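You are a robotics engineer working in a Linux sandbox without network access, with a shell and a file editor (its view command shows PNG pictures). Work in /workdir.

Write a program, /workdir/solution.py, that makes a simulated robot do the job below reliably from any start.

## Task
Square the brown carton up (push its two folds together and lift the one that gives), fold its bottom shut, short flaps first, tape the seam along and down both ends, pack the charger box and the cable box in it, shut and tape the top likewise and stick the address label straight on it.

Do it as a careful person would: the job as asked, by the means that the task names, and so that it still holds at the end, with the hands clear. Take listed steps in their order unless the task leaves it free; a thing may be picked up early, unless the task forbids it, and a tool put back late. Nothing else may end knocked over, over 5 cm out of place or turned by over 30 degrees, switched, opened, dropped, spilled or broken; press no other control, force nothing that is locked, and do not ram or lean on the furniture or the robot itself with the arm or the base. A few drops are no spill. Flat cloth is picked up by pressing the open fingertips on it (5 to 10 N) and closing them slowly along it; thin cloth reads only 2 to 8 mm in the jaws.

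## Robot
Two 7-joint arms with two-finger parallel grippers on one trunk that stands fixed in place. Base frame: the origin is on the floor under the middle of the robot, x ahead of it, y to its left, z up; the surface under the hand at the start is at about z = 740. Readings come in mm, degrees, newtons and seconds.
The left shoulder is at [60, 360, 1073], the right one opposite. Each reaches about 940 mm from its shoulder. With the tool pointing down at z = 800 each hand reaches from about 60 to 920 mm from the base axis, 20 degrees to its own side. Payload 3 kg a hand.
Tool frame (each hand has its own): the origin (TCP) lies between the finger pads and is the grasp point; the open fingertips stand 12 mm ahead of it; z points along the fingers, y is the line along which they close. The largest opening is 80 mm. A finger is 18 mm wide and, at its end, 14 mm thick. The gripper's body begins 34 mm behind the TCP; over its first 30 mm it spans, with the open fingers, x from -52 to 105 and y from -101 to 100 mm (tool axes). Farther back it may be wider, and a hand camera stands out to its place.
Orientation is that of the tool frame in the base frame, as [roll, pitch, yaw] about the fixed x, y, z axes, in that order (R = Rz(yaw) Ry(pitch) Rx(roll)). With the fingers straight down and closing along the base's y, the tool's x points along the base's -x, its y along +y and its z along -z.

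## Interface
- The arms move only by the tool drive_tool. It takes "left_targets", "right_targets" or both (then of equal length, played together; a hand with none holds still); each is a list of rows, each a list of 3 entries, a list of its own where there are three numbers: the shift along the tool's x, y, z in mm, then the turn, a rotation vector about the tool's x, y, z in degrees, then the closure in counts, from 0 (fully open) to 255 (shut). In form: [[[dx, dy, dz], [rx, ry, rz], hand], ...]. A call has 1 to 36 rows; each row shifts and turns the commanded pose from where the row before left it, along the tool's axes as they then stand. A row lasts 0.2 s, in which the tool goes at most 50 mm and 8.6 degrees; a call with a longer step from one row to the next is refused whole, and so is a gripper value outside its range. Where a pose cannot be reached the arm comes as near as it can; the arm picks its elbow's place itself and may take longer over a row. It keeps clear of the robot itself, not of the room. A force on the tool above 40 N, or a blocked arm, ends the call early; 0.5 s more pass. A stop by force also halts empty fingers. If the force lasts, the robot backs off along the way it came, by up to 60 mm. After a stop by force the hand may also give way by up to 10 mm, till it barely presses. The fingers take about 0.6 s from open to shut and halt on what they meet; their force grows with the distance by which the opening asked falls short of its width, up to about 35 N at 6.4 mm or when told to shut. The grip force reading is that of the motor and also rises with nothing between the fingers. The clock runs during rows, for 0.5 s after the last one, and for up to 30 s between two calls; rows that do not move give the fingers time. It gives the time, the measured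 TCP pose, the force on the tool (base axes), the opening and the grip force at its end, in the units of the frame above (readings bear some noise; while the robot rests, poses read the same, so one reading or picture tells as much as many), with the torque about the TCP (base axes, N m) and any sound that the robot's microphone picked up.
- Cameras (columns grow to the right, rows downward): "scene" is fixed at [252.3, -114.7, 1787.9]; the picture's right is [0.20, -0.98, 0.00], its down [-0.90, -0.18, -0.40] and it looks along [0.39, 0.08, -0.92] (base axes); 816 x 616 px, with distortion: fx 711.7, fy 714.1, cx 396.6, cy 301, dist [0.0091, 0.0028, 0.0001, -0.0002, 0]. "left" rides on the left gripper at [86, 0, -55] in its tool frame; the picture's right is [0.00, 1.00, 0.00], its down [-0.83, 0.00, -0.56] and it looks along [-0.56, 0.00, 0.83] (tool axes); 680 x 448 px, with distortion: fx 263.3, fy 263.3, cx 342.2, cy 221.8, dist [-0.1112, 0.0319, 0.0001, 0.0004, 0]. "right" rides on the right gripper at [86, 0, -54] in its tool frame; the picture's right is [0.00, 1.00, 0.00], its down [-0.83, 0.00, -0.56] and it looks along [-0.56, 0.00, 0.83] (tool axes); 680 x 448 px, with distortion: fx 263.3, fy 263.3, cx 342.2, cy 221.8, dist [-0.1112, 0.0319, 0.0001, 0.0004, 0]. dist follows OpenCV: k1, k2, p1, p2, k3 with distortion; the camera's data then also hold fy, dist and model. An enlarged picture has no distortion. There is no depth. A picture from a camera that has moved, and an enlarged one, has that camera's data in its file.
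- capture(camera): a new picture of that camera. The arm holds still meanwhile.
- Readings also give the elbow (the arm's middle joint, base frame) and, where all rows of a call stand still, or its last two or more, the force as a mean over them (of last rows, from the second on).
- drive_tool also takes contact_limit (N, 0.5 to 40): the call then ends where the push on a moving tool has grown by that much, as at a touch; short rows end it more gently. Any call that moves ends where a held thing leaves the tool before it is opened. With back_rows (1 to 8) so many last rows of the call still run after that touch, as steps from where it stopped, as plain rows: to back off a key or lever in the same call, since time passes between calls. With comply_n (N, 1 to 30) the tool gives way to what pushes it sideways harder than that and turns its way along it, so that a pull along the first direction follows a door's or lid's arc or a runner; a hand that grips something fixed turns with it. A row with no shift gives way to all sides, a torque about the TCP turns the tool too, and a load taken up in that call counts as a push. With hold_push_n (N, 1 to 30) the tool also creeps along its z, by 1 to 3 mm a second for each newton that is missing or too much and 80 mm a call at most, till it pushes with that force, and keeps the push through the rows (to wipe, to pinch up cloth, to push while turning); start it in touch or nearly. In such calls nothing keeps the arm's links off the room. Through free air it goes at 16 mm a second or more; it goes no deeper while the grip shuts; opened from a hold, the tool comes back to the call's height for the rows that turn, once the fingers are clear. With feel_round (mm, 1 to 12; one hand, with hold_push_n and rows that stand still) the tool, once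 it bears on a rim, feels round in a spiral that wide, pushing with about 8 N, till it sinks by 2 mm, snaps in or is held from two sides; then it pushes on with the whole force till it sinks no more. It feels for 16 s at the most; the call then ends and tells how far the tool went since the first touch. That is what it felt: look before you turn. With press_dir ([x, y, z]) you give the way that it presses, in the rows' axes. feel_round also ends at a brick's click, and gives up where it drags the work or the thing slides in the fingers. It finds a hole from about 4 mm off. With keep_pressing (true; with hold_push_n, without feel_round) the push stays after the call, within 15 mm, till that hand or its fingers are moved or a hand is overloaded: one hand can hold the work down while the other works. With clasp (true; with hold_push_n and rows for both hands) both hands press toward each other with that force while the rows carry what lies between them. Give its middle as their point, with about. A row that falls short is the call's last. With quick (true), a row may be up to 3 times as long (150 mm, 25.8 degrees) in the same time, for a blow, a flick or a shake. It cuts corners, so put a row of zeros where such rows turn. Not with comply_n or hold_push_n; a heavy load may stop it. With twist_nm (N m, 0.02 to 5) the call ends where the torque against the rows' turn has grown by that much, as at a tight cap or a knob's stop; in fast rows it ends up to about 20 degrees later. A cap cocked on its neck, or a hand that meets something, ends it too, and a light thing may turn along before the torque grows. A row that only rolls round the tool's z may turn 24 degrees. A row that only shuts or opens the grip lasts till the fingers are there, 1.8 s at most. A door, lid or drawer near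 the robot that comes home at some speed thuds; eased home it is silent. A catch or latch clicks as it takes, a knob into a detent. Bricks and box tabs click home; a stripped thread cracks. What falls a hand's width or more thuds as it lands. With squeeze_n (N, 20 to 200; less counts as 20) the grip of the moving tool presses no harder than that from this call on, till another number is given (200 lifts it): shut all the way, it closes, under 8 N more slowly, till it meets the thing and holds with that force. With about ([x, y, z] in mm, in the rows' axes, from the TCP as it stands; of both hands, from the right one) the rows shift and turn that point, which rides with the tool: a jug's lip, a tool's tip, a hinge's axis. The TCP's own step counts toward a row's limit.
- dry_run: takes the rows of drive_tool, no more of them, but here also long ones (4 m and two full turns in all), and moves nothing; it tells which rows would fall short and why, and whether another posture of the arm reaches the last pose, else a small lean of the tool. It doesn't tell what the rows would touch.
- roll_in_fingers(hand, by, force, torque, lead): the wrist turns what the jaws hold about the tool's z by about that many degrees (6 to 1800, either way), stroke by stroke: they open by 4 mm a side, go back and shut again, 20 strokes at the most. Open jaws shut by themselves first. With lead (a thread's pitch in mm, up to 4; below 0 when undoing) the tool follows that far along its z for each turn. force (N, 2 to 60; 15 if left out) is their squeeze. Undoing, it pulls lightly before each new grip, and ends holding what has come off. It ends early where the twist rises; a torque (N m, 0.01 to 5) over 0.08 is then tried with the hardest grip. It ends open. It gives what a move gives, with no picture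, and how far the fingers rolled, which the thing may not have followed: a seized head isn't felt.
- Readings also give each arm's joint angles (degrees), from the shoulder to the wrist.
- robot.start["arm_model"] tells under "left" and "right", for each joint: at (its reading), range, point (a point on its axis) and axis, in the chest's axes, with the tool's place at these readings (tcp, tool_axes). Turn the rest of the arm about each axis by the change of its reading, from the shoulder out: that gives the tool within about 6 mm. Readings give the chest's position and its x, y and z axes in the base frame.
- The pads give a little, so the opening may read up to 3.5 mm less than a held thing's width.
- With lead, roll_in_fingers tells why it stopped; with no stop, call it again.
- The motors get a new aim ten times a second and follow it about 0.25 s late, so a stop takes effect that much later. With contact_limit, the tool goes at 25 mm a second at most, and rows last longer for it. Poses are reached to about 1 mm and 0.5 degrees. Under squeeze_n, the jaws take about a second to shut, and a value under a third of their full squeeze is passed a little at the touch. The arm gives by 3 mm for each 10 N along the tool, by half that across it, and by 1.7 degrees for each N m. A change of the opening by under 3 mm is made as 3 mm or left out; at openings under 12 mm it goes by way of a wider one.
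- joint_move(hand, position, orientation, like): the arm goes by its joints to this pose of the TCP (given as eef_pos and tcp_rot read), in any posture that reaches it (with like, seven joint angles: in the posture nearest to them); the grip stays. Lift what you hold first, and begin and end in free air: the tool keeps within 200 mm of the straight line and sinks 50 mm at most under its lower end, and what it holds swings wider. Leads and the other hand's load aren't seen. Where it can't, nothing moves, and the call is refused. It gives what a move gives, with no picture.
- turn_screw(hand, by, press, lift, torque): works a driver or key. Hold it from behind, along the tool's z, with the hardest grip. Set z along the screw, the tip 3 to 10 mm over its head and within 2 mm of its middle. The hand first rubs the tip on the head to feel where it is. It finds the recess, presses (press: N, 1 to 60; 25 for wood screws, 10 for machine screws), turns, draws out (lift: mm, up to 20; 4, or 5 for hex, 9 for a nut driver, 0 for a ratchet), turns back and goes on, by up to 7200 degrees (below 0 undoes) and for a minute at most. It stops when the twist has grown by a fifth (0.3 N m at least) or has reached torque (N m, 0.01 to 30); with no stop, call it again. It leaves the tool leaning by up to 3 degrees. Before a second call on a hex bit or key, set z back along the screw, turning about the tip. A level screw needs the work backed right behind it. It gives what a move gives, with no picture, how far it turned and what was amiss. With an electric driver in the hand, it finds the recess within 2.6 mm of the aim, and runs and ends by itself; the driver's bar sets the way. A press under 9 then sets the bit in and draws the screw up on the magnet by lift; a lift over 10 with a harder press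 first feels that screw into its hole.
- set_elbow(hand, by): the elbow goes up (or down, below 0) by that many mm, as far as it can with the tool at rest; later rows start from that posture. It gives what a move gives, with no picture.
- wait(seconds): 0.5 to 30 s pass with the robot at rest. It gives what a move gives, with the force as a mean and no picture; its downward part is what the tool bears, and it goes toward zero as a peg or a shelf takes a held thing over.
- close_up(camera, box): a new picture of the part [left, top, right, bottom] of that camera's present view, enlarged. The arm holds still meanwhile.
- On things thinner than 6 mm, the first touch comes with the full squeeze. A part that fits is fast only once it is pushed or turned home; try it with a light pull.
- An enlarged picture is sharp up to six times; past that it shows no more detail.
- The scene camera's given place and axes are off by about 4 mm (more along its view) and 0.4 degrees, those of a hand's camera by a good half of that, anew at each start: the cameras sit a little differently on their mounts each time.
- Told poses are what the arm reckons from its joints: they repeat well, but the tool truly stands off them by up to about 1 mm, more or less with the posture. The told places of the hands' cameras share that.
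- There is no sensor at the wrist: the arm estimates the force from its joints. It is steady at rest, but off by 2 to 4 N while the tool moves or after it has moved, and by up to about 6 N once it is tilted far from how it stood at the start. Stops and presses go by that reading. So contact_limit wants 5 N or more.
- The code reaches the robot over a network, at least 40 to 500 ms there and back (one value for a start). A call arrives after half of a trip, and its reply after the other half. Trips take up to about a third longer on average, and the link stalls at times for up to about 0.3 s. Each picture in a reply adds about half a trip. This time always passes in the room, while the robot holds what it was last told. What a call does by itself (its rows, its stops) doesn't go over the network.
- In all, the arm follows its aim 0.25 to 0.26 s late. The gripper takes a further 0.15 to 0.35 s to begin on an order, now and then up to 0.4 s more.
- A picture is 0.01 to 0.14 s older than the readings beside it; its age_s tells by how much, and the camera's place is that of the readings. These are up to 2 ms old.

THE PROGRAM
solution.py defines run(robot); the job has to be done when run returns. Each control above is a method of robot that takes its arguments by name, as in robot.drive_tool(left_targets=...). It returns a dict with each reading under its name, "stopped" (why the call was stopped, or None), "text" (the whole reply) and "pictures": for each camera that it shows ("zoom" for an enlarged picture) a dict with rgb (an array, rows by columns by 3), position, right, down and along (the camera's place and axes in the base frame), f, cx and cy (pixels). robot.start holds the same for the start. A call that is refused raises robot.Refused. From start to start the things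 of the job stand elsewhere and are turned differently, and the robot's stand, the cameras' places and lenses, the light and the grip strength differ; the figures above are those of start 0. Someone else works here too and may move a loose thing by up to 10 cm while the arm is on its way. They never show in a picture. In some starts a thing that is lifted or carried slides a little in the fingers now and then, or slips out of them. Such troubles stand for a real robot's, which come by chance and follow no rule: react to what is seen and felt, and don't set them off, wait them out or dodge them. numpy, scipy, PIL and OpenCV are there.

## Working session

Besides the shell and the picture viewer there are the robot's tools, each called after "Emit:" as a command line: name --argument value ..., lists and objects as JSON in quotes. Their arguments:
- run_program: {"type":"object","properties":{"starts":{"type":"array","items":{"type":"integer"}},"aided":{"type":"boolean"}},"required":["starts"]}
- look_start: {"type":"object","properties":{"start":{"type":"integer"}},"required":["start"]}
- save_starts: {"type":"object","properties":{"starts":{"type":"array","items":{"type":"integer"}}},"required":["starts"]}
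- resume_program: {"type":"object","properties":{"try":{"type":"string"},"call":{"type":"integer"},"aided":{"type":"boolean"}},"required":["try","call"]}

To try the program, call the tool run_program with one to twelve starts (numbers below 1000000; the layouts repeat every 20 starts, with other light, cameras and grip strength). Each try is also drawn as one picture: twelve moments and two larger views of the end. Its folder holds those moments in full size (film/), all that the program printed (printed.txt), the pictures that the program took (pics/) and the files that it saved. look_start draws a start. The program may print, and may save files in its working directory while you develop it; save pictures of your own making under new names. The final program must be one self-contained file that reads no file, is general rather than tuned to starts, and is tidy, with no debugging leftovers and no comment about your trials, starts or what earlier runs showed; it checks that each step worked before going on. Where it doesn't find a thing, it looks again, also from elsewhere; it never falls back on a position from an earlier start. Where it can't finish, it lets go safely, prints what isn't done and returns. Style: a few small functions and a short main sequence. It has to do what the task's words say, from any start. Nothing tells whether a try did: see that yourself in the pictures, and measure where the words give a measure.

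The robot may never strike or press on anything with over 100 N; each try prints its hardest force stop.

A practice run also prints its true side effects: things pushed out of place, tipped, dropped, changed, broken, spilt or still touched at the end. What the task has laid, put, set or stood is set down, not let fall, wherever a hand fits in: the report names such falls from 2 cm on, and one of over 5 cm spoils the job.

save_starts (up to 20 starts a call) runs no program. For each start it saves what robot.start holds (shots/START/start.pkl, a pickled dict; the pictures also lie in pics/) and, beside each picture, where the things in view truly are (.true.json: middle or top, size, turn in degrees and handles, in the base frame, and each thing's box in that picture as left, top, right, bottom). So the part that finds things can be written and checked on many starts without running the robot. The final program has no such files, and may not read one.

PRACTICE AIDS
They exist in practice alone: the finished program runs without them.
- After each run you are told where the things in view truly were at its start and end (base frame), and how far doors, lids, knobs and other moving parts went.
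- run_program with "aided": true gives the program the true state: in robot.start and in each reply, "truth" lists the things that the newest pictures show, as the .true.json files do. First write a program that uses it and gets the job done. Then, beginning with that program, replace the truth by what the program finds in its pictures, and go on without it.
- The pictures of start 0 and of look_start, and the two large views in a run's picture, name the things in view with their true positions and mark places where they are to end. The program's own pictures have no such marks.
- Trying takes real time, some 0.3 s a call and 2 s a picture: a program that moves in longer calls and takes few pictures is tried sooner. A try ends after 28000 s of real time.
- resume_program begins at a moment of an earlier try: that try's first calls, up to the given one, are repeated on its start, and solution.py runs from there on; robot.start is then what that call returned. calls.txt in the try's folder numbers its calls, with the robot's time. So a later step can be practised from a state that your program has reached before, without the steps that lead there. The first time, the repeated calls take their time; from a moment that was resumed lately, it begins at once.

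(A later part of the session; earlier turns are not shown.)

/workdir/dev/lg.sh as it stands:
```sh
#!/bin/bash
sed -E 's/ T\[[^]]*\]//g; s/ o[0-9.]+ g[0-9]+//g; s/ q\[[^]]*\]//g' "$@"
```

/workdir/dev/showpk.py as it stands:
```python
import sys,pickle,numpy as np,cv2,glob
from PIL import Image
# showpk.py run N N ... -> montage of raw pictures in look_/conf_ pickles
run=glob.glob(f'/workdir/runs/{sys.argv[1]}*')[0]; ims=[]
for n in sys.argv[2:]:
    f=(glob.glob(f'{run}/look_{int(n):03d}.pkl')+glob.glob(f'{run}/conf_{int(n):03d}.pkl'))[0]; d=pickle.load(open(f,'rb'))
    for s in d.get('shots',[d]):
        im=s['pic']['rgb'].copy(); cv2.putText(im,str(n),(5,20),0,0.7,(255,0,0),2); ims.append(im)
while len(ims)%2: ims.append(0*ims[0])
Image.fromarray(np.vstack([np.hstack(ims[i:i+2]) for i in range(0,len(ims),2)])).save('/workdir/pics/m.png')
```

View /workdir/pics/m.png

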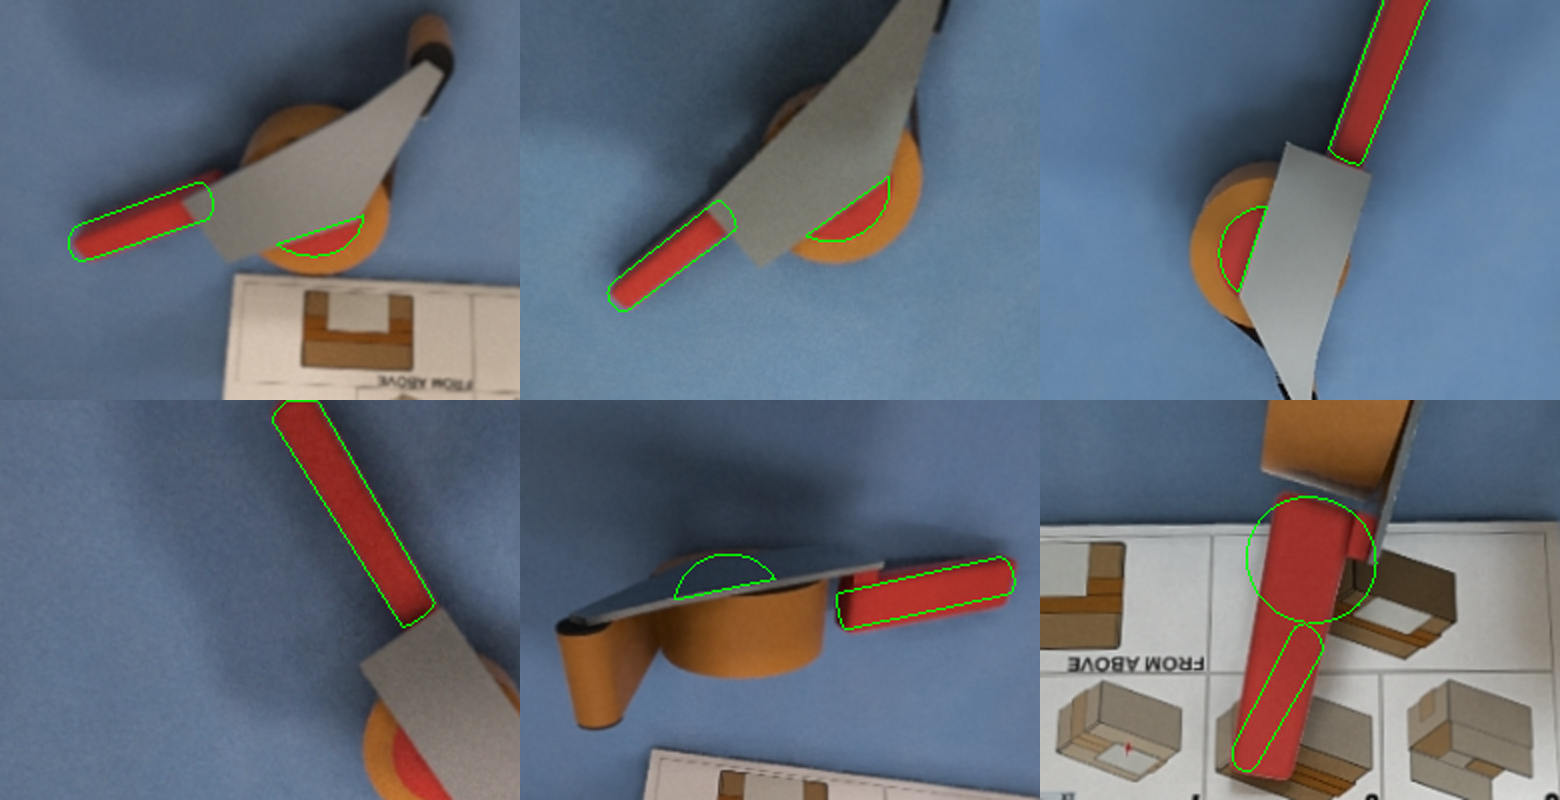

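```bash
cd /workdir/runs; sed -n '/== 15/,$p' 067_start231/log.txt | ../dev/lg.sh | grep -v "bear\|withdraw" | cut -c1-150 | sed -n '1,52p'; cd ../dev; python showpk.py 067_start231 $(sed -n '/== 15/,$p' ../runs/067_start231/log.txt | grep -o '^@[0-9]* t[0-9]* l open' | cut -d' ' -f1 | tr -d @ | sed -n '1p;2p;4p;6p' | tr '\n' ' ')
```

```text
== 15 packing the cable box @250
#251 t604 look:1346 L[446,-48,1203] F[2,0,0]
@252 t604 l open 504,-46,79,-43,-24 iou 0.98
  inside cable -> False
#254 t610 look:1346 L[546,242,969] F[1,-1,1]
@255 t610 l cable 550,243,180,0 iou 0.96
#256 t612 pick_box:596 L[572,242,866] F[1,1,1]
#257 t614 pick_box:597 L[572,242,816] F[2,0,0]
#258 t617 pick_box:597 L[572,242,766] F[2,-1,3]
  lower left -> 0.0
?259 confirm pick_box cable 38405 20360 ratio 1.89
#260 t619 pick_box:600 L[572,242,766] F[2,-1,2]
#261 t620 pick_box:604 L[571,242,855] F[2,0,0]
#262 t622 pack_box:684 L[572,243,1006] F[2,1,0]
#263 t623 set_box_down:609 L[545,114,1008] F[2,0,1] heard: thud stopped in row 4 (left hand): the held thing left the tool; the commanded pose is now 
HITCH ['pack_box:685', 'set_box_down:609', 'fly:226'] stopped in row 4 (left hand): the held thing left the tool; the commanded pose is now the measur
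#265 t627 back_off:270 R[430,-380,1120] F[0,-2,2]
#266 t628 back_off:272 R[430,-380,1130] F[0,-2,1]
#268 t631 back_off:270 L[545,114,1008] F[2,-1,1]
#269 t632 back_off:272 L[545,114,1020] F[3,-1,0]
#271 t637 look:1346 L[447,-45,1205] F[2,-2,0]
@272 t637 l open 504,-44,79,-42,-27 iou 0.95
  inside cable -> False
#274 t643 look:1346 L[545,242,970] F[1,0,1]
@275 t643 l cable 530,154,175,0 iou 0.99
#276 t646 look:1346 L[525,155,970] F[2,-1,0]
@277 t646 l cable 531,157,175,0 iou 0.96
#278 t651 pick_box:596 L[554,155,868] F[2,1,6]
#279 t652 pick_box:597 L[553,154,817] F[1,2,3]
#280 t655 pick_box:597 L[552,154,767] F[1,0,4]
  lower left -> 0.0
?281 confirm pick_box cable 37313 18388 ratio 2.03
#282 t657 pick_box:600 L[553,155,767] F[2,0,4]
#283 t659 pick_box:604 L[552,155,857] F[2,-1,0]
#284 t660 pack_box:684 L[552,155,1007] F[1,0,1]
#285 t662 set_box_down:609 L[513,-46,1011] F[1,2,0]
#286 t664 set_box_down:610 L[513,-46,842] F[2,-1,0]
#287 t666 set_box_down:610 L[514,-46,812] F[2,-2,2]
  lower left -> 0.0
#288 t668 set_box_down:612 L[513,-46,812] F[2,-1,2]
#289 t670 set_box_down:613 L[514,-46,1012] F[1,-1,1]
  inside cable -> True
== 16 folding the short top flaps @290
#291 t672 look:1346 L[446,-44,1204] F[4,-1,0]
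@292 t672 l open 497,-83,79,-42,-37 iou 0.94
#293 t678 fold_short_flaps:903 L[526,82,964] F[1,-2,2] R[466,-247,965] F[0,-2,2]
#294 t682 fold_short_flaps:904 L[527,81,875] F[2,1,3] R[466,-247,876] F[-1,-2,3]
?296 confirm fold_short_flaps open 78829 61661 ratio 1.28
#297 t687 fold_short_flaps:905 L[506,-31,857] F[2,0,1] R[490,-135,872] F[0,-1,4] stopped in row 17 (right hand): the force on the tool passed its limi
HITCH ['fold_short_flaps:905', 'both:232', 'move:191'] stopped in row 17 (right hand): the force on the tool passed its limit at 44 N (the readings ar
#299 t691 back_off:270 R[490,-135,872] F[-1,-1,3]
#300 t693 back_off:272 R[489,-134,1021] F[0,-2,3]
```

View /workdir/pics/m.png

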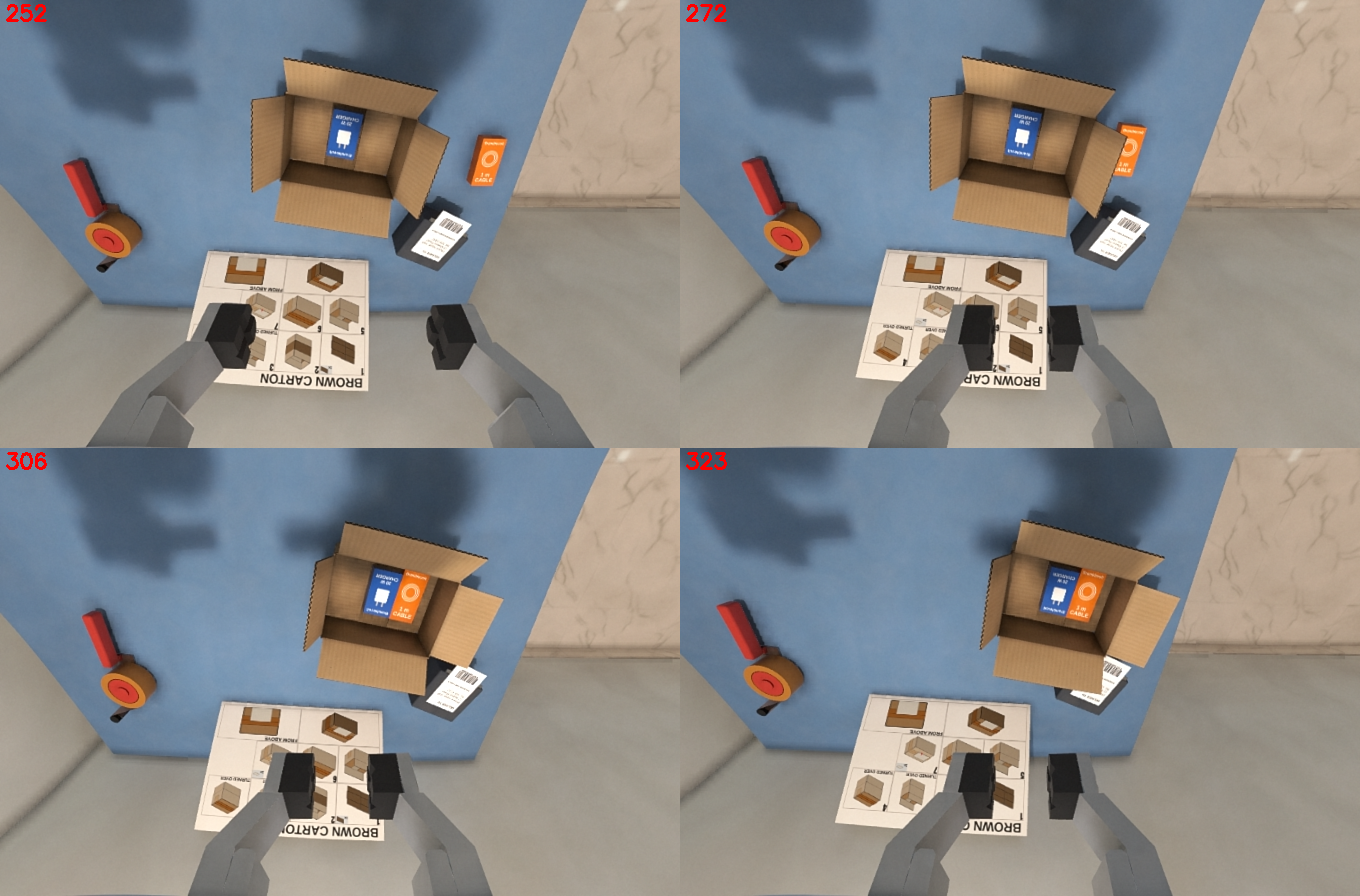

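```bash
cd /workdir/dev; wc -l p/*.py; cat p/1_base.py
```

```text
  285 p/1_base.py
  302 p/2_see.py
   58 p/2_truth.py
  675 p/3_steps.py
   47 p/4_main.py
   83 p/5_dev.py
    0 p/6_peek.py
   83 p/7_all.py
   50 p/x1.py
   50 p/x1_keep.py
   20 p/x2.py
   42 p/x3.py
   26 p/x4.py
   26 p/x5.py
 1747 total
"""Squares up, tapes, packs, shuts and labels the brown carton.

Lengths are in mm, angles in degrees, forces in N, all in the base frame.
A pose is a pair (position of the TCP, rotation matrix of the tool).
"""
import itertools
from contextlib import suppress

import cv2
import numpy as np
from scipy.optimize import minimize
from scipy.spatial.transform import Rotation

X, Y, Z = np.eye(3)
HANDS = {'left': 1, 'right': -1}
TABLE = 740.0
DOWN = np.diag([-1.0, 1.0, -1.0])
HOME = {'left': np.array([430.0, 330.0, 1120.0]), 'right': np.array([430.0, -380.0, 1120.0])}
EASY_POSTURE = [0, -30, 0, 145, 0, 65, 0]

# The carton: half its inner length and width, its card, its flaps, and how far the
# hinges of the long and the short flaps lie from the middle of the walls.
HALF_LENGTH, HALF_WIDTH, CARD, FLAP = 100.0, 70.0, 3.0, 71.0
LONG_HINGE, SHORT_HINGE = 50.5, 47.0
BOTTOM_UP, TOP_UP = LONG_HINGE + FLAP - 0.7, LONG_HINGE + CARD  # height of the walls' middle
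BOXES = {'charger': (85.0, 52.0, 36.0), 'cable': (100.0, 48.0, 26.0)}
GUN_GRIP, GUN_NOSE = (-44.0, -16.0, 27.0), (147.0, -61.0, 0.0)  # in the frame of the lying gun
ON_EDGE, ON_END = (90,), (270,)  # the shapes of a gun and of a box that have fallen and stand upright
CAMERA = np.array([86.0, 0.0, -55.0])  # in the tool frame
ROLLER, ROLLER_RADIUS = np.array([-186.0, -35.5, 0.0]), 11.0  # in the tool frame
LABEL_LENGTH, LABEL_WIDTH, LABEL_TAB, FEEDER_HEIGHT = 114.0, 76.0, 37.0, 75.0


class Hitch(Exception):
    """A step did not go as it should."""


class OutOfReach(Hitch):
    """A hand fell well short of its pose."""


# ---------------------------------------------------------------- geometry

def sin(angle):
    return np.sin(np.radians(angle))


def cos(angle):
    return np.cos(np.radians(angle))


def wrap(angle, period=360):
    return (angle + period / 2) % period - period / 2


def heading(angle):
    return np.array([cos(angle), sin(angle), 0.0])


def spin(axis, angle):
    return Rotation.from_rotvec(np.asarray(axis) * angle, degrees=True).as_matrix()


def turn_between(start, end):
    return Rotation.from_matrix(start.T @ end).as_rotvec(degrees=True)


def tool_pose(point, fingers, camera, at=(0, 0, 0)):
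    """The pose with the tool's z and x along the given ways and its point `at` on `point`."""
    side = np.cross(fingers, camera)
    side /= np.linalg.norm(side)
    axes = np.column_stack([np.cross(side, fingers), side, fingers])
    return point - axes @ at, axes


def shifted(pose, by):
    return pose[0] + by, pose[1]


def reach(hand, point):
    """How far a point lies from a shoulder, seen from above."""
    return np.hypot(point[0] - 60, point[1] - 360 * HANDS[hand])


def lean_and_roll(hand, axes):
    """Splits a tool's turn from DOWN into a lean and a roll (camera inward is positive)."""
    across = np.cross(-Z, axes[:, 2])
    size = np.linalg.norm(across)
    lean = across / max(size, 1e-9) * np.degrees(np.arctan2(size, -axes[2, 2]))
    camera = spin(lean, -1) @ axes[:, 0]
    return lean, np.degrees(np.arctan2(-HANDS[hand] * camera[1], -camera[0]))


class Place:
    """Where a thing stands on the table: u is its long way, v points to the left of that.

    `shape` holds angles: a tube's corner, an open carton's long and short flaps, or how far
    a small thing has tipped over about its long way.
    """

    def __init__(self, x, y, yaw, *shape):
        self.x, self.y, self.yaw, self.shape = x, y, yaw, shape
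        self.u, self.v = heading(yaw), heading(yaw + 90)

    def at(self, along=0.0, across=0.0, up=0.0):
        return np.array([self.x, self.y, TABLE + up]) + along * self.u + across * self.v

    def distance(self, other):
        return np.hypot(self.x - other.x, self.y - other.y)

    def is_at(self, other, mm, degrees):
        return self.distance(other) < mm and abs(wrap(self.yaw - other.yaw)) < degrees

    def tipped(self):
        return self.shape[0] > 0

    def gapes(self):
        return bool(self.shape) and self.shape[0] < 28

    def shaped(self, *shape):
        return Place(self.x, self.y, self.yaw, *shape)

    def moved(self, by):
        return Place(self.x + by[0], self.y + by[1], self.yaw, *self.shape)

    def turned(self, by):
        return Place(self.x, self.y, self.yaw + by, *self.shape)

    def facing(self, yaw):
        """The same place of a thing with like ends, with u the way that is nearer to yaw."""
        return self.turned(yaw - self.yaw + wrap(self.yaw - yaw, 180))


# Where the work is done: in easy reach of both arms, in front of the things at the back.
FLAT_STATION = Place(468, -110, -103)
FLAP_STATION = Place(505, -40, 80)
TAPE_STATION = Place(522, -30, -8)
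LABEL_STATION = Place(490, -130, 0)
SIDING = Place(490, 90, -8)
GUN_STATION = Place(545, -410, 0, 0)
PARKING = (Place(425, 245, 180, 0), Place(550, 245, 180, 0))
CLEAR_OF_FEEDER = -38 * X  # the left hand sticks out toward the label feeder as it turns the carton
HOLD = -55.0  # where along the seam the left hand holds the flaps down
ASIDE = 22.0  # how far to the side of the seam the label's middle goes


# ---------------------------------------------------------------- arms

class Arms:
    """Drives both hands along poses and keeps the last readings."""

    def __init__(self, robot):
        self.robot, self.reply, self.heard = robot, robot.start, ''
        self.aim = {hand: self.pose(hand) for hand in HANDS}
        self.gap = {hand: 80.0 for hand in HANDS}
        self.camera_offset = {hand: np.zeros(3) for hand in HANDS}
        self.table_tone = {}  # for each hand's camera
        self.put_back = {}  # for each hand: how to set down what it took last

    def pose(self, hand):
        axes = Rotation.from_euler('xyz', self.reply[hand + '_tcp_rot'], degrees=True)
        return np.array(self.reply[hand + '_eef_pos']), axes.as_matrix()

    def opening(self, hand):
        return self.reply[hand + '_opening']

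    def lift(self, hand):
        """The upward force on a hand."""
        return self.reply[hand + '_force'][2]

    def holds(self, hand):
        return self.gap[hand] == 0 and self.opening(hand) > 12

    def move(self, left=None, right=None, step=45.0, turn=8.0, rest=0, gap=None, **options):
        """Goes through a pose or a list of poses for each hand named, the hands in step."""
        paths = {hand: [self.aim[hand]] + (path if isinstance(path, list) else [path])
                 for hand, path in zip(HANDS, (left, right)) if path}
        rows = {hand: [] for hand in paths}
        for leg in range(1, max(map(len, paths.values()))):
            ends = {hand: (path + path[-1:] * leg)[leg - 1:leg + 1] for hand, path in paths.items()}
            count = int(np.ceil(max(max(np.linalg.norm(b[0] - a[0]) / step,
                                        np.linalg.norm(turn_between(a[1], b[1])) / turn, 0.5)
                                    for a, b in ends.values())))
            for hand, (a, b) in ends.items():
                rows[hand] += [(a[0] + (b[0] - a[0]) * part, a[1] @ spin(turn_between(a[1], b[1]), part))
                               for part in np.arange(1, count + 1) / count]
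        for hand in rows:
            rows[hand] += rows[hand][-1:] * rest
            self.gap[hand] = self.gap[hand] if gap is None else gap
        for first in range(0, len(rows[hand]), 36):
            self.drive({hand: poses[first:first + 36] for hand, poses in rows.items()}, dict(options))

    def drive(self, rows, order):
        """One call of drive_tool."""
        for hand, poses in rows.items():
            closure = int(round(255 * (1 - self.gap[hand] / 80)))
            order[hand + '_targets'] = [
                [(a[1].T @ (b[0] - a[0])).tolist(), turn_between(a[1], b[1]).tolist(), closure]
                for a, b in zip([self.aim[hand]] + poses, poses)]
        self.reply = self.robot.drive_tool(**order)
        self.aim.update({hand: poses[-1] for hand, poses in rows.items()})
        lines = self.reply['text'].split('\n')
        self.heard += ' '.join(line for line in lines if line.startswith('heard'))
        if self.reply['stopped']:
            self.aim = {hand: self.pose(hand) for hand in HANDS}
            raise Hitch(self.reply['stopped'])
        short = [hand for hand in rows if any(line.startswith(hand) and 'short by' in line for line in lines)]
        self.aim.update({hand: self.pose(hand) for hand in short})
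        for hand in short:
            (point, axes), wanted = self.aim[hand], rows[hand][-1]
            if np.linalg.norm(wanted[0] - point) > 12 or np.linalg.norm(turn_between(wanted[1], axes)) > 10:
                raise OutOfReach(f'the {hand} hand cannot reach')

    def fly(self, gap=None, step=45.0, **goals):
        """Goes through free air, each wrist rolling the way round that its joint allows."""
        ends, count = {}, 1
        for hand, (point, axes) in goals.items():
            lean, roll = lean_and_roll(hand, self.aim[hand][1])
            joint = self.reply[hand + '_joint angles'][6]
            start = np.r_[self.aim[hand][0], lean, joint + wrap(roll - joint)]
            lean, roll = lean_and_roll(hand, axes)
            way = np.r_[point, lean, wrap(roll + 55) - 55] - start
            ends[hand] = start, way
            count = max(count, np.linalg.norm(way[:3]) / step, np.linalg.norm(way[3:]) / 7.9)
        parts = np.linspace(0, 1, int(np.ceil(count)) + 1)[1:, None]
        self.move(gap=gap, **{
            hand: [(s[:3], spin(s[3:6], 1) @ spin(Z, HANDS[hand] * s[6]) @ DOWN) for s in start + parts * way]
            for hand, (start, way) in ends.items()})

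    def both(self, pairs, **how):
        """Moves through a list of (left pose, right pose)."""
        self.move(left=[pair[0] for pair in pairs], right=[pair[1] for pair in pairs], **how)

    def jaws(self, hand, gap, **options):
        self.move(gap=gap, rest=4, **{hand: self.aim[hand]}, **options)

    def lower(self, hand, pose, slowly=45.0):
        """Comes down on a pose, the last part by feel. Tells how far above it the hand met something."""
        self.move(step=30, rest=1, **{hand: shifted(pose, slowly * Z)})
        try:
            self.move(contact_limit=10, step=5, **{hand: pose})
        except Hitch as stop:
            if 'as was asked' not in str(stop):
                raise
            self.aim[hand] = shifted(pose, (self.aim[hand][0][2] - pose[0][2]) * Z)
        return self.aim[hand][0][2] - pose[0][2]

    def home(self, *hands):
        """Draws the hands back, and resets an arm that is off its aim or whose joints have crept."""
        with suppress(OutOfReach):
            self.fly(**{hand: (HOME[hand], DOWN) for hand in hands or HANDS})
        for hand in hands or HANDS:
            if (np.abs(np.subtract(self.reply[hand + '_joint angles'], EASY_POSTURE)).max() > 28
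                    or np.linalg.norm(self.pose(hand)[0] - HOME[hand]) > 2.5):
                self.reply = self.robot.joint_move(hand=hand, position=HOME[hand].tolist(),
                                                   orientation=[180, 0, 180], like=EASY_POSTURE)
                self.aim[hand] = HOME[hand], DOWN

    def withdraw(self):
        """Backs the hands off whatever they touch, sets down what they hold and draws them back."""
        self.reply = self.robot.wait(seconds=1)
        for hand in sorted(HANDS, key=lambda name: -self.aim[name][0][2]):
            for action in (self.back_off, self.set_down, self.let_go, self.home):
                with suppress(Hitch, self.robot.Refused):
                    action(hand)

    def back_off(self, hand):
        point, axes = self.aim[hand]
        if self.opening(hand) < 12:
            self.jaws(hand, 20)
        point = point + 10 * Z - (25 * axes[:, 2] if axes[2, 2] > -0.45 else 0)
        self.move(step=20, **{hand: [(point, axes), (np.maximum(point, [0, -np.inf, TABLE + 280]), axes)]})

    def set_down(self, hand):
        if self.holds(hand):
            self.put_back[hand]()

    def let_go(self, hand):
        """What could not be put back is lowered where it is, till it touches something."""
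        if self.holds(hand):
            point, axes = self.aim[hand]
            while point[2] > TABLE + 25 and self.lower(hand, (point := point - 20 * Z, axes), 20) < 1:
                pass
            self.jaws(hand, 80)
            self.back_off(hand)
```

```bash
cd /workdir/dev; cat p/2_see.py
```

```text
# ---------------------------------------------------------------- seeing

FINGER_ROW = 282  # below this row a hand's camera sees its own fingers
# For each kind of thing: its colour, the height to aim at, the distance and slant to look from.
KINDS = {'flat': ('card', 8, 470, 19), 'tube': ('card', 90, 470, 36), 'open': ('card', 50, 440, 19),
         'shut': ('card', 40, 400, 19), 'gun': ('red', 40, 370, 19), 'label': ('white', 75, 240, 19),
         'charger': ('blue', 25, 280, 19), 'cable': ('orange', 20, 280, 19)}
SHAPES = {'tube': [(90,), (50,), (10,)], 'gun': [(0,), (180,)],
          **dict.fromkeys(BOXES, [(0,), (90,), ON_END])}


def block(along, across, up):
    return np.array(list(itertools.product(along, across, up)), float)


def box_size(name, box):
    length, width, height = BOXES[name]
    if box.shape == ON_END:
        return height, width, length
    return (length, height, width) if box.tipped() else (length, width, height)


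def outline(kind, place, middle):
    """The convex parts of a thing, each as its corners (along, across, up)."""
    length, width, span, shape = HALF_LENGTH + CARD, HALF_WIDTH + CARD, LONG_HINGE + FLAP, place.shape
    if kind == 'flat':
        return [block((-170, 170), (-span + 1, span - 1), (0, 8))]
    if kind == 'tube':
        base = block((-length, length), (-span + 1, span - 1), [0])
        return [np.r_[base, base + [2 * HALF_WIDTH * cos(shape[0]), 0, 2 * width * sin(shape[0])]]]
    if kind == 'shut':
        return [block((-length, length), (-width, width), (0, middle + TOP_UP))]
    if kind == 'open':
        parts = [block((-length, length), (-width, width), (0, middle + SHORT_HINGE))]
        for angle, out, half, side, up in ((shape[0], Y, HALF_WIDTH, X * (HALF_LENGTH - CARD), LONG_HINGE),
                                           (shape[1], X, HALF_LENGTH, Y * (HALF_WIDTH - CARD), SHORT_HINGE)):
            parts += [np.array([on_flap(way * half + (middle + up) * Z + end * side, way, angle, radius, off)
                                for end, radius, off in block((-1, 1), (0, FLAP), (0, CARD))])
                      for way in (out, -out)]
        return parts
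    if kind == 'gun':
        ring = np.array([heading(angle) for angle in range(0, 360, 12)])
        handle = ring[:, [2, 0, 1]] * [0, 11.3, 18] + [0, -16, 29]
        hub = 35.5 * ring + [36, 8.5, 53]
        if place.tipped():  # mirrored, and half hidden by the side plate
            return [part * [1, -1, 1] for part in (np.r_[handle - [149, 0, 5], handle - 39 * X], hub[hub[:, 1] > 22])]
        return [np.r_[handle - 152 * X, handle - 26 * X], hub]
    if kind == 'label':
        return [block((-LABEL_LENGTH / 2, LABEL_LENGTH / 2), (-LABEL_WIDTH / 2, LABEL_WIDTH / 2),
                      [middle + FEEDER_HEIGHT])]
    length, width, height = box_size(kind, place)
    return [block((-length / 2, length / 2), (-width / 2, width / 2), (middle, middle + height))]


class View:
    """A picture from a hand's camera, freed of distortion, with its colours told from the table's.

    Unless the table's tone is given, it is taken from the picture, and the part with the fingers is left out.
    """

    def __init__(self, picture, offset=0.0, tone=None):
        self.lens = np.array([[picture['f'], 0, picture['cx']], [0, picture['fy'], picture['cy']], [0, 0, 1]])
        self.eye = picture['position'] + offset
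        self.axes = np.column_stack([picture['right'], picture['down'], picture['along']])
        rgb = cv2.undistort(picture['rgb'], self.lens, picture['dist'])[:None if tone else FINGER_ROW]
        r, g, b = cv2.split(np.log(cv2.GaussianBlur(rgb.astype(np.float32), (0, 0), 0.7) + 4))
        table = b - r >= min(0.2, np.percentile(b - r, 90))
        self.tone = tone or [np.median(part[table]) for part in (r - g, b - g, g)]
        red, blue, light = (part - level for part, level in zip((r - g, b - g, g), self.tone))
        self.light, self.red = light, red
        clipped = rgb[..., 0] > 220
        self.masks = {'table': np.hypot(red, blue) < 0.13,
                      'card': (blue < -0.42) & (red < 0.76),
                      'red': (red > 0.62) & (red + 0.8 * blue > 0.42),
                      'orange': ((red > 0.6) | clipped & (blue < -0.64)) & (red + 0.8 * blue < 0.42),
                      'blue': blue - red > 0.3,
                      'white': (light > 0.3) & (blue < -0.08) & (blue > -0.4),
                      'shaded white': (light > 0.05) & (blue < -0.08) & (blue > -0.4)}

    def pixels(self, points):
        seen = (points - self.eye) @ self.axes @ self.lens.T
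        return seen[..., :2] / np.maximum(seen[..., 2:], 1)

    def point(self, pixel, up):
        ray = self.axes @ np.linalg.solve(self.lens, [*pixel, 1])
        return self.eye + ray * (TABLE + up - self.eye[2]) / ray[2]

    def draw(self, place, parts):
        canvas = np.zeros(self.light.shape, np.uint8)
        for part in parts:
            corners = self.pixels(place.at() + part @ np.array([place.u, place.v, Z]))
            hull = cv2.convexHull(np.round(16 * corners).astype(np.int32))
            cv2.fillConvexPoly(canvas, hull, 255, cv2.LINE_AA, 4)
        return canvas

    def sample(self, image, points):
        spots = self.pixels(points).astype(np.float32)
        return cv2.remap(image, spots, None, cv2.INTER_LINEAR, borderMode=cv2.BORDER_REPLICATE)

    def blobs(self, colour, join=True):
        """The largest patches of a colour, their holes filled; the gun's two red ones are joined."""
        mask = self.masks[colour].astype(np.uint8)
        solid = cv2.morphologyEx(mask, cv2.MORPH_OPEN, np.ones((3, 3)))
        if colour in ('blue', 'orange'):  # takes in the thin, pale rims round the print
            solid = (mask if colour == 'blue' else self.red > 0.5) & cv2.dilate(solid, np.ones((11, 11)))
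        if colour == 'card':
            solid = cv2.dilate(solid, cv2.getStructuringElement(cv2.MORPH_CROSS, (3, 3)))
        mask = cv2.morphologyEx(solid, cv2.MORPH_CLOSE, np.ones((5, 5)))
        contours = cv2.findContours(mask, cv2.RETR_EXTERNAL, cv2.CHAIN_APPROX_SIMPLE)[0]
        contours = sorted((c for c in contours if cv2.contourArea(c) > 150), key=cv2.contourArea, reverse=True)[:6]
        if colour not in ('card', 'red'):
            contours = [cv2.convexHull(contour) for contour in contours]
        blobs = [cv2.drawContours(np.zeros_like(mask), [contour], -1, 255, cv2.FILLED) for contour in contours]
        return [blobs[0] | blobs[1]] if colour == 'red' and join and len(blobs) > 1 else blobs

    def centre(self, patch, up):
        sums = cv2.moments(patch)
        return self.point(np.array([sums['m10'], sums['m01']]) / max(sums['m00'], 1), up)[:2]

    def support(self, kind, place, middle):
        """How many more pixels within the thing's outline at this place have its colour than the table's."""
        drawn = self.draw(place, outline(kind, place, middle)) > 127
        return self.masks[KINDS[kind][0]][drawn].sum() - self.masks['table'][drawn].sum()

    def has_inside(self, name, box, carton, floor):
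        """Whether a good part of a box shows within the walls of the open carton."""
        length, width, height = box_size(name, box)
        inside, lid = (self.draw(carton, [block((-a, a), (-b, b), [floor + height])]) > 127
                       for a, b in ((HALF_LENGTH, HALF_WIDTH), (width / 2, length / 2)))
        return (inside & self.masks[KINDS[name][0]] & (self.light > -1.1)).sum() > 0.35 * lid.sum()

    def find(self, kind, guess=Place(0, 0, 0), middle=0.0):
        """The place where the thing's outline best covers a patch of its colour, or None."""
        colour, up = KINDS[kind][:2]
        period = 360 if kind == 'gun' else 180

        def drawn(numbers):
            return self.draw(Place(*numbers), outline(kind, Place(*numbers), middle))

        def misfit(numbers, blob):
            difference = cv2.blur(cv2.subtract(drawn(numbers), blob, dtype=cv2.CV_32F), (7, 7))
            return cv2.norm(difference, cv2.NORM_L2SQR) / cv2.norm(blob, cv2.NORM_L2SQR)

        def centred(spot, *angles):
            numbers = np.r_[spot, angles]
            for _ in range(3):
                numbers[:2] += np.clip(spot - self.centre(drawn(numbers), up + middle), -80, 80)
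            return numbers

        def refined(numbers, blob, sizes):
            free, fixed = np.split(numbers, [5 if colour == 'card' else 3])
            for size in sizes:
                free = minimize(lambda trial: misfit(np.r_[trial, fixed], blob), free, method='Nelder-Mead', options={
                    'initial_simplex': free + size * np.eye(len(free) + 1, len(free)),
                    'xatol': size / 20, 'fatol': 1, 'maxfev': 200}).x
            return misfit(np.r_[free, fixed], blob), (*free, *fixed)

        fits, blobs = [], self.blobs(colour) + (self.blobs('shaded white') if colour == 'white' else [])
        if colour in ('white', 'orange'):  # a piece of floor or tape may look right where the picture cuts it
            blobs = [blob for blob in blobs if blob.sum() == blob[1:-1, 1:-1].sum()]
        if colour == 'orange':  # and so may the tape that is drawn on the board at the back
            blobs = [blob for blob in blobs if self.centre(blob, up)[0] < 850]
        shapes = SHAPES.get(kind, [guess.shape])
        if kind == 'open':
            shapes += [(angle, guess.shape[1]) for angle in (-40, 5, 55) if abs(angle - guess.shape[0]) > 25]
        for blob, shape in itertools.product(blobs, shapes):
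            spot = self.centre(blob, up + middle)
            starts = [centred(spot, guess.yaw + wrap(turn, period), *shape) for turn in range(0, period, 12)]
            costs = [misfit(start, blob) for start in starts]
            fits += [(*refined(starts[i], blob, (20, 6)), blob) for i in {0, np.argmin(costs)} if costs[i] < 1]
        least, numbers, blob = min(fits, key=lambda fit: fit[0], default=(1, (), None))
        if least > 0.3:
            return None
        if colour == 'card':  # the tape roll may adjoin the patch
            blob = blob & cv2.dilate(drawn(numbers), np.ones((19, 19)))
        least, numbers = refined(numbers, blob, (4, 2))
        if least > 0.1:
            return None
        return self.by_slits(Place(*numbers)) if kind == 'flat' else Place(*numbers)

    def gun_on_edge(self):
        """The place of the roll of a gun that does not lie flat, u pointing away from the handle, or None."""
        for handle in [self.centre(blob, 35) for blob in self.blobs('red', join=False)[:1]]:
            for tape in self.blobs('orange'):
                way = self.centre(tape, 95) - handle
                if np.hypot(*way) < 300:
                    way /= np.hypot(*way)
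                    back = min((self.point(pixel, 75)[:2] - handle) @ way for pixel in np.argwhere(tape.T)[::5])
                    return Place(*(handle + way * (back + 62)), np.degrees(np.arctan2(way[1], way[0])), *ON_EDGE)
        return None

    def by_slits(self, flat):
        """Turns the flat carton's u to the fold that gives: the dark slits between the flaps lie off the other way."""
        def light(slit):
            points = block(np.arange(-8, 9) + slit, np.r_[-112:-58:3, 60:114:3], [8]) @ [flat.u, flat.v, Z]
            return self.sample(self.light, (flat.at() + points).reshape(17, -1, 3)).mean(axis=1)

        return Place(flat.x, flat.y, flat.yaw + (0 if np.ptp(light(-30)) > np.ptp(light(30)) else 180))


def view_pose(hand, point, distance, slant=19, side=0):
    """A pose from which the hand's camera sees the point: from the robot, or turned to its own side."""
    lean = max(slant - 19, np.interp(reach(hand, point), [620, 820], [0, 18]))
    ahead = heading(-HANDS[hand] * side)
    eye = point + distance * (Z * cos(lean + 19) - ahead * sin(lean + 19))
    return tool_pose(eye, ahead * sin(lean) - Z * cos(lean), -ahead, CAMERA)


def snap(arms, hand, close=False):
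    picture = arms.robot.capture(camera=hand)['pictures'][hand]
    view = View(picture, arms.pose(hand)[1] @ arms.camera_offset[hand], arms.table_tone[hand] if close else None)
    arms.table_tone[hand] = view.tone
    return view


def look(arms, hand, kind, guess, middle=0.0, farther=0.0, side=0):
    _, up, distance, slant = KINDS[kind]
    with suppress(OutOfReach):
        arms.fly(**{hand: view_pose(hand, guess.at(up=up + middle), distance + farther, slant, side)})
    view = snap(arms, hand)
    return view.find(kind, guess, middle) or (view.gun_on_edge() if kind == 'gun' else None)


def locate(arms, hand, kind, guess, middle=0.0):
    """Finds a thing from close above; if it is not where it was, looks from farther off and from elsewhere."""
    farther = max(540 - KINDS[kind][2], 100)
    wider = [(guess, farther, 0), (guess, farther, 70)]
    wider += [(Place(x, y * HANDS[hand], guess.yaw, *guess.shape), farther, 0)
              for x, y in ((480, 300), (700, 300), (580, 0))]
    for _ in range(6):
        found = look(arms, hand, kind, guess, middle)
        close = found and found.distance(guess) < 45
        while wider and not found:
            spot, farther, side = wider.pop(0)
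            found = look(arms, hand, kind, spot, middle, farther, side)
        if not found:
            break
        guess = found
        if close:
            return guess
    raise Hitch(f'nothing of the kind "{kind}" is to be seen')


def confirm(arms, hands, kind, place, middle=0.0):
    """Makes sure, with the hands at a thing, that no other place nearby agrees better with what they see."""
    views = [snap(arms, hand, close=True) for hand in hands]
    nearby = [place.moved(far * heading(way)) for far in (30, 60, 90) for way in range(0, 360, 30)]
    here, *elsewhere = (sum(view.support(kind, spot, middle) for view in views) for spot in [place] + nearby)
    if here <= (0.9 if KINDS[kind][0] == 'card' else 0.7) * max(0, *elsewhere):
        raise Hitch(f'the "{kind}" thing is no longer where it was')


def survey(arms, seen):
    """Finds all five things roughly, with both hands' cameras."""
    found = {}
    for x, left, right in ((640, 110, -400), (740, 220, -300), (520, 30, -480)):
        arms.fly(left=view_pose('left', np.array([x, left, TABLE]), 540),
                 right=view_pose('right', np.array([x, right, TABLE]), 540))
        views = {hand: snap(arms, hand) for hand in HANDS}
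        for kind in ('flat', 'gun', 'label', 'charger', 'cable'):
            for hand in ('right', 'left') if kind in ('flat', 'gun') else HANDS:
                found[kind] = found.get(kind) or views[hand].find(kind)
        if all(found.values()):
            seen.update(found, carton=found['flat'], label=found['label'].facing(0))
            return arms.home('right')
    raise Hitch('not found: ' + ', '.join(kind for kind in found if not found[kind]))


def calibrate(arms, hand, flat):
    """Learns how the camera sits on its mount: its error turns with the hand, the carton stays."""
    places, turns = [], []
    for side in (100, 0):
        places.append(look(arms, hand, 'flat', flat, side=side))
        turns.append(arms.pose(hand)[1][:2, :2])
    if all(places):
        offset = np.linalg.solve(turns[0] - turns[1], (places[1].at() - places[0].at())[:2])
        if np.linalg.norm(offset) < 10:
            arms.camera_offset[hand][:2] += offset


def handle_angle(arms):
    """How far the held gun's handle has swung up toward the camera, judged by how wide it looks."""
    picture = arms.robot.capture(camera='right')['pictures']['right']
    band = picture['rgb'][70:90, int(picture['cx'])::-1].astype(float)  # the half with the table behind it
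    half = np.cumprod(band[..., 0] > 1.5 * band[..., 1:].max(axis=2), axis=1).sum(axis=1).mean()
    return np.degrees(np.arctan(0.64 - 0.145 * picture['f'] / max(half, 1)))


def tape_gaps(arms, carton, middle):
    """Looks from both ends, and counts how many of 20 spots on the seam and the end walls show no tape."""
    top, end, gaps = middle + TOP_UP, HALF_LENGTH + CARD, 0
    for way in (-1, 1):
        eye = carton.at(way * (end + 115), 0, top + 170)
        arms.fly(left=tool_pose(eye, -Z, way * X, CAMERA))
        view = snap(arms, 'left')
        spots = [(along, top) for along in range(5, 96, 15)] + [(end, top - down) for down in (16, 24, 32)]
        left, strip, right = view.sample(view.red, np.array(
            [[carton.at(way * along, across, up) for along, up in spots] for across in (48, 0, -48)]))
        gaps += np.sum(strip - (left + right) / 2 < 0.09)
    return gaps
```

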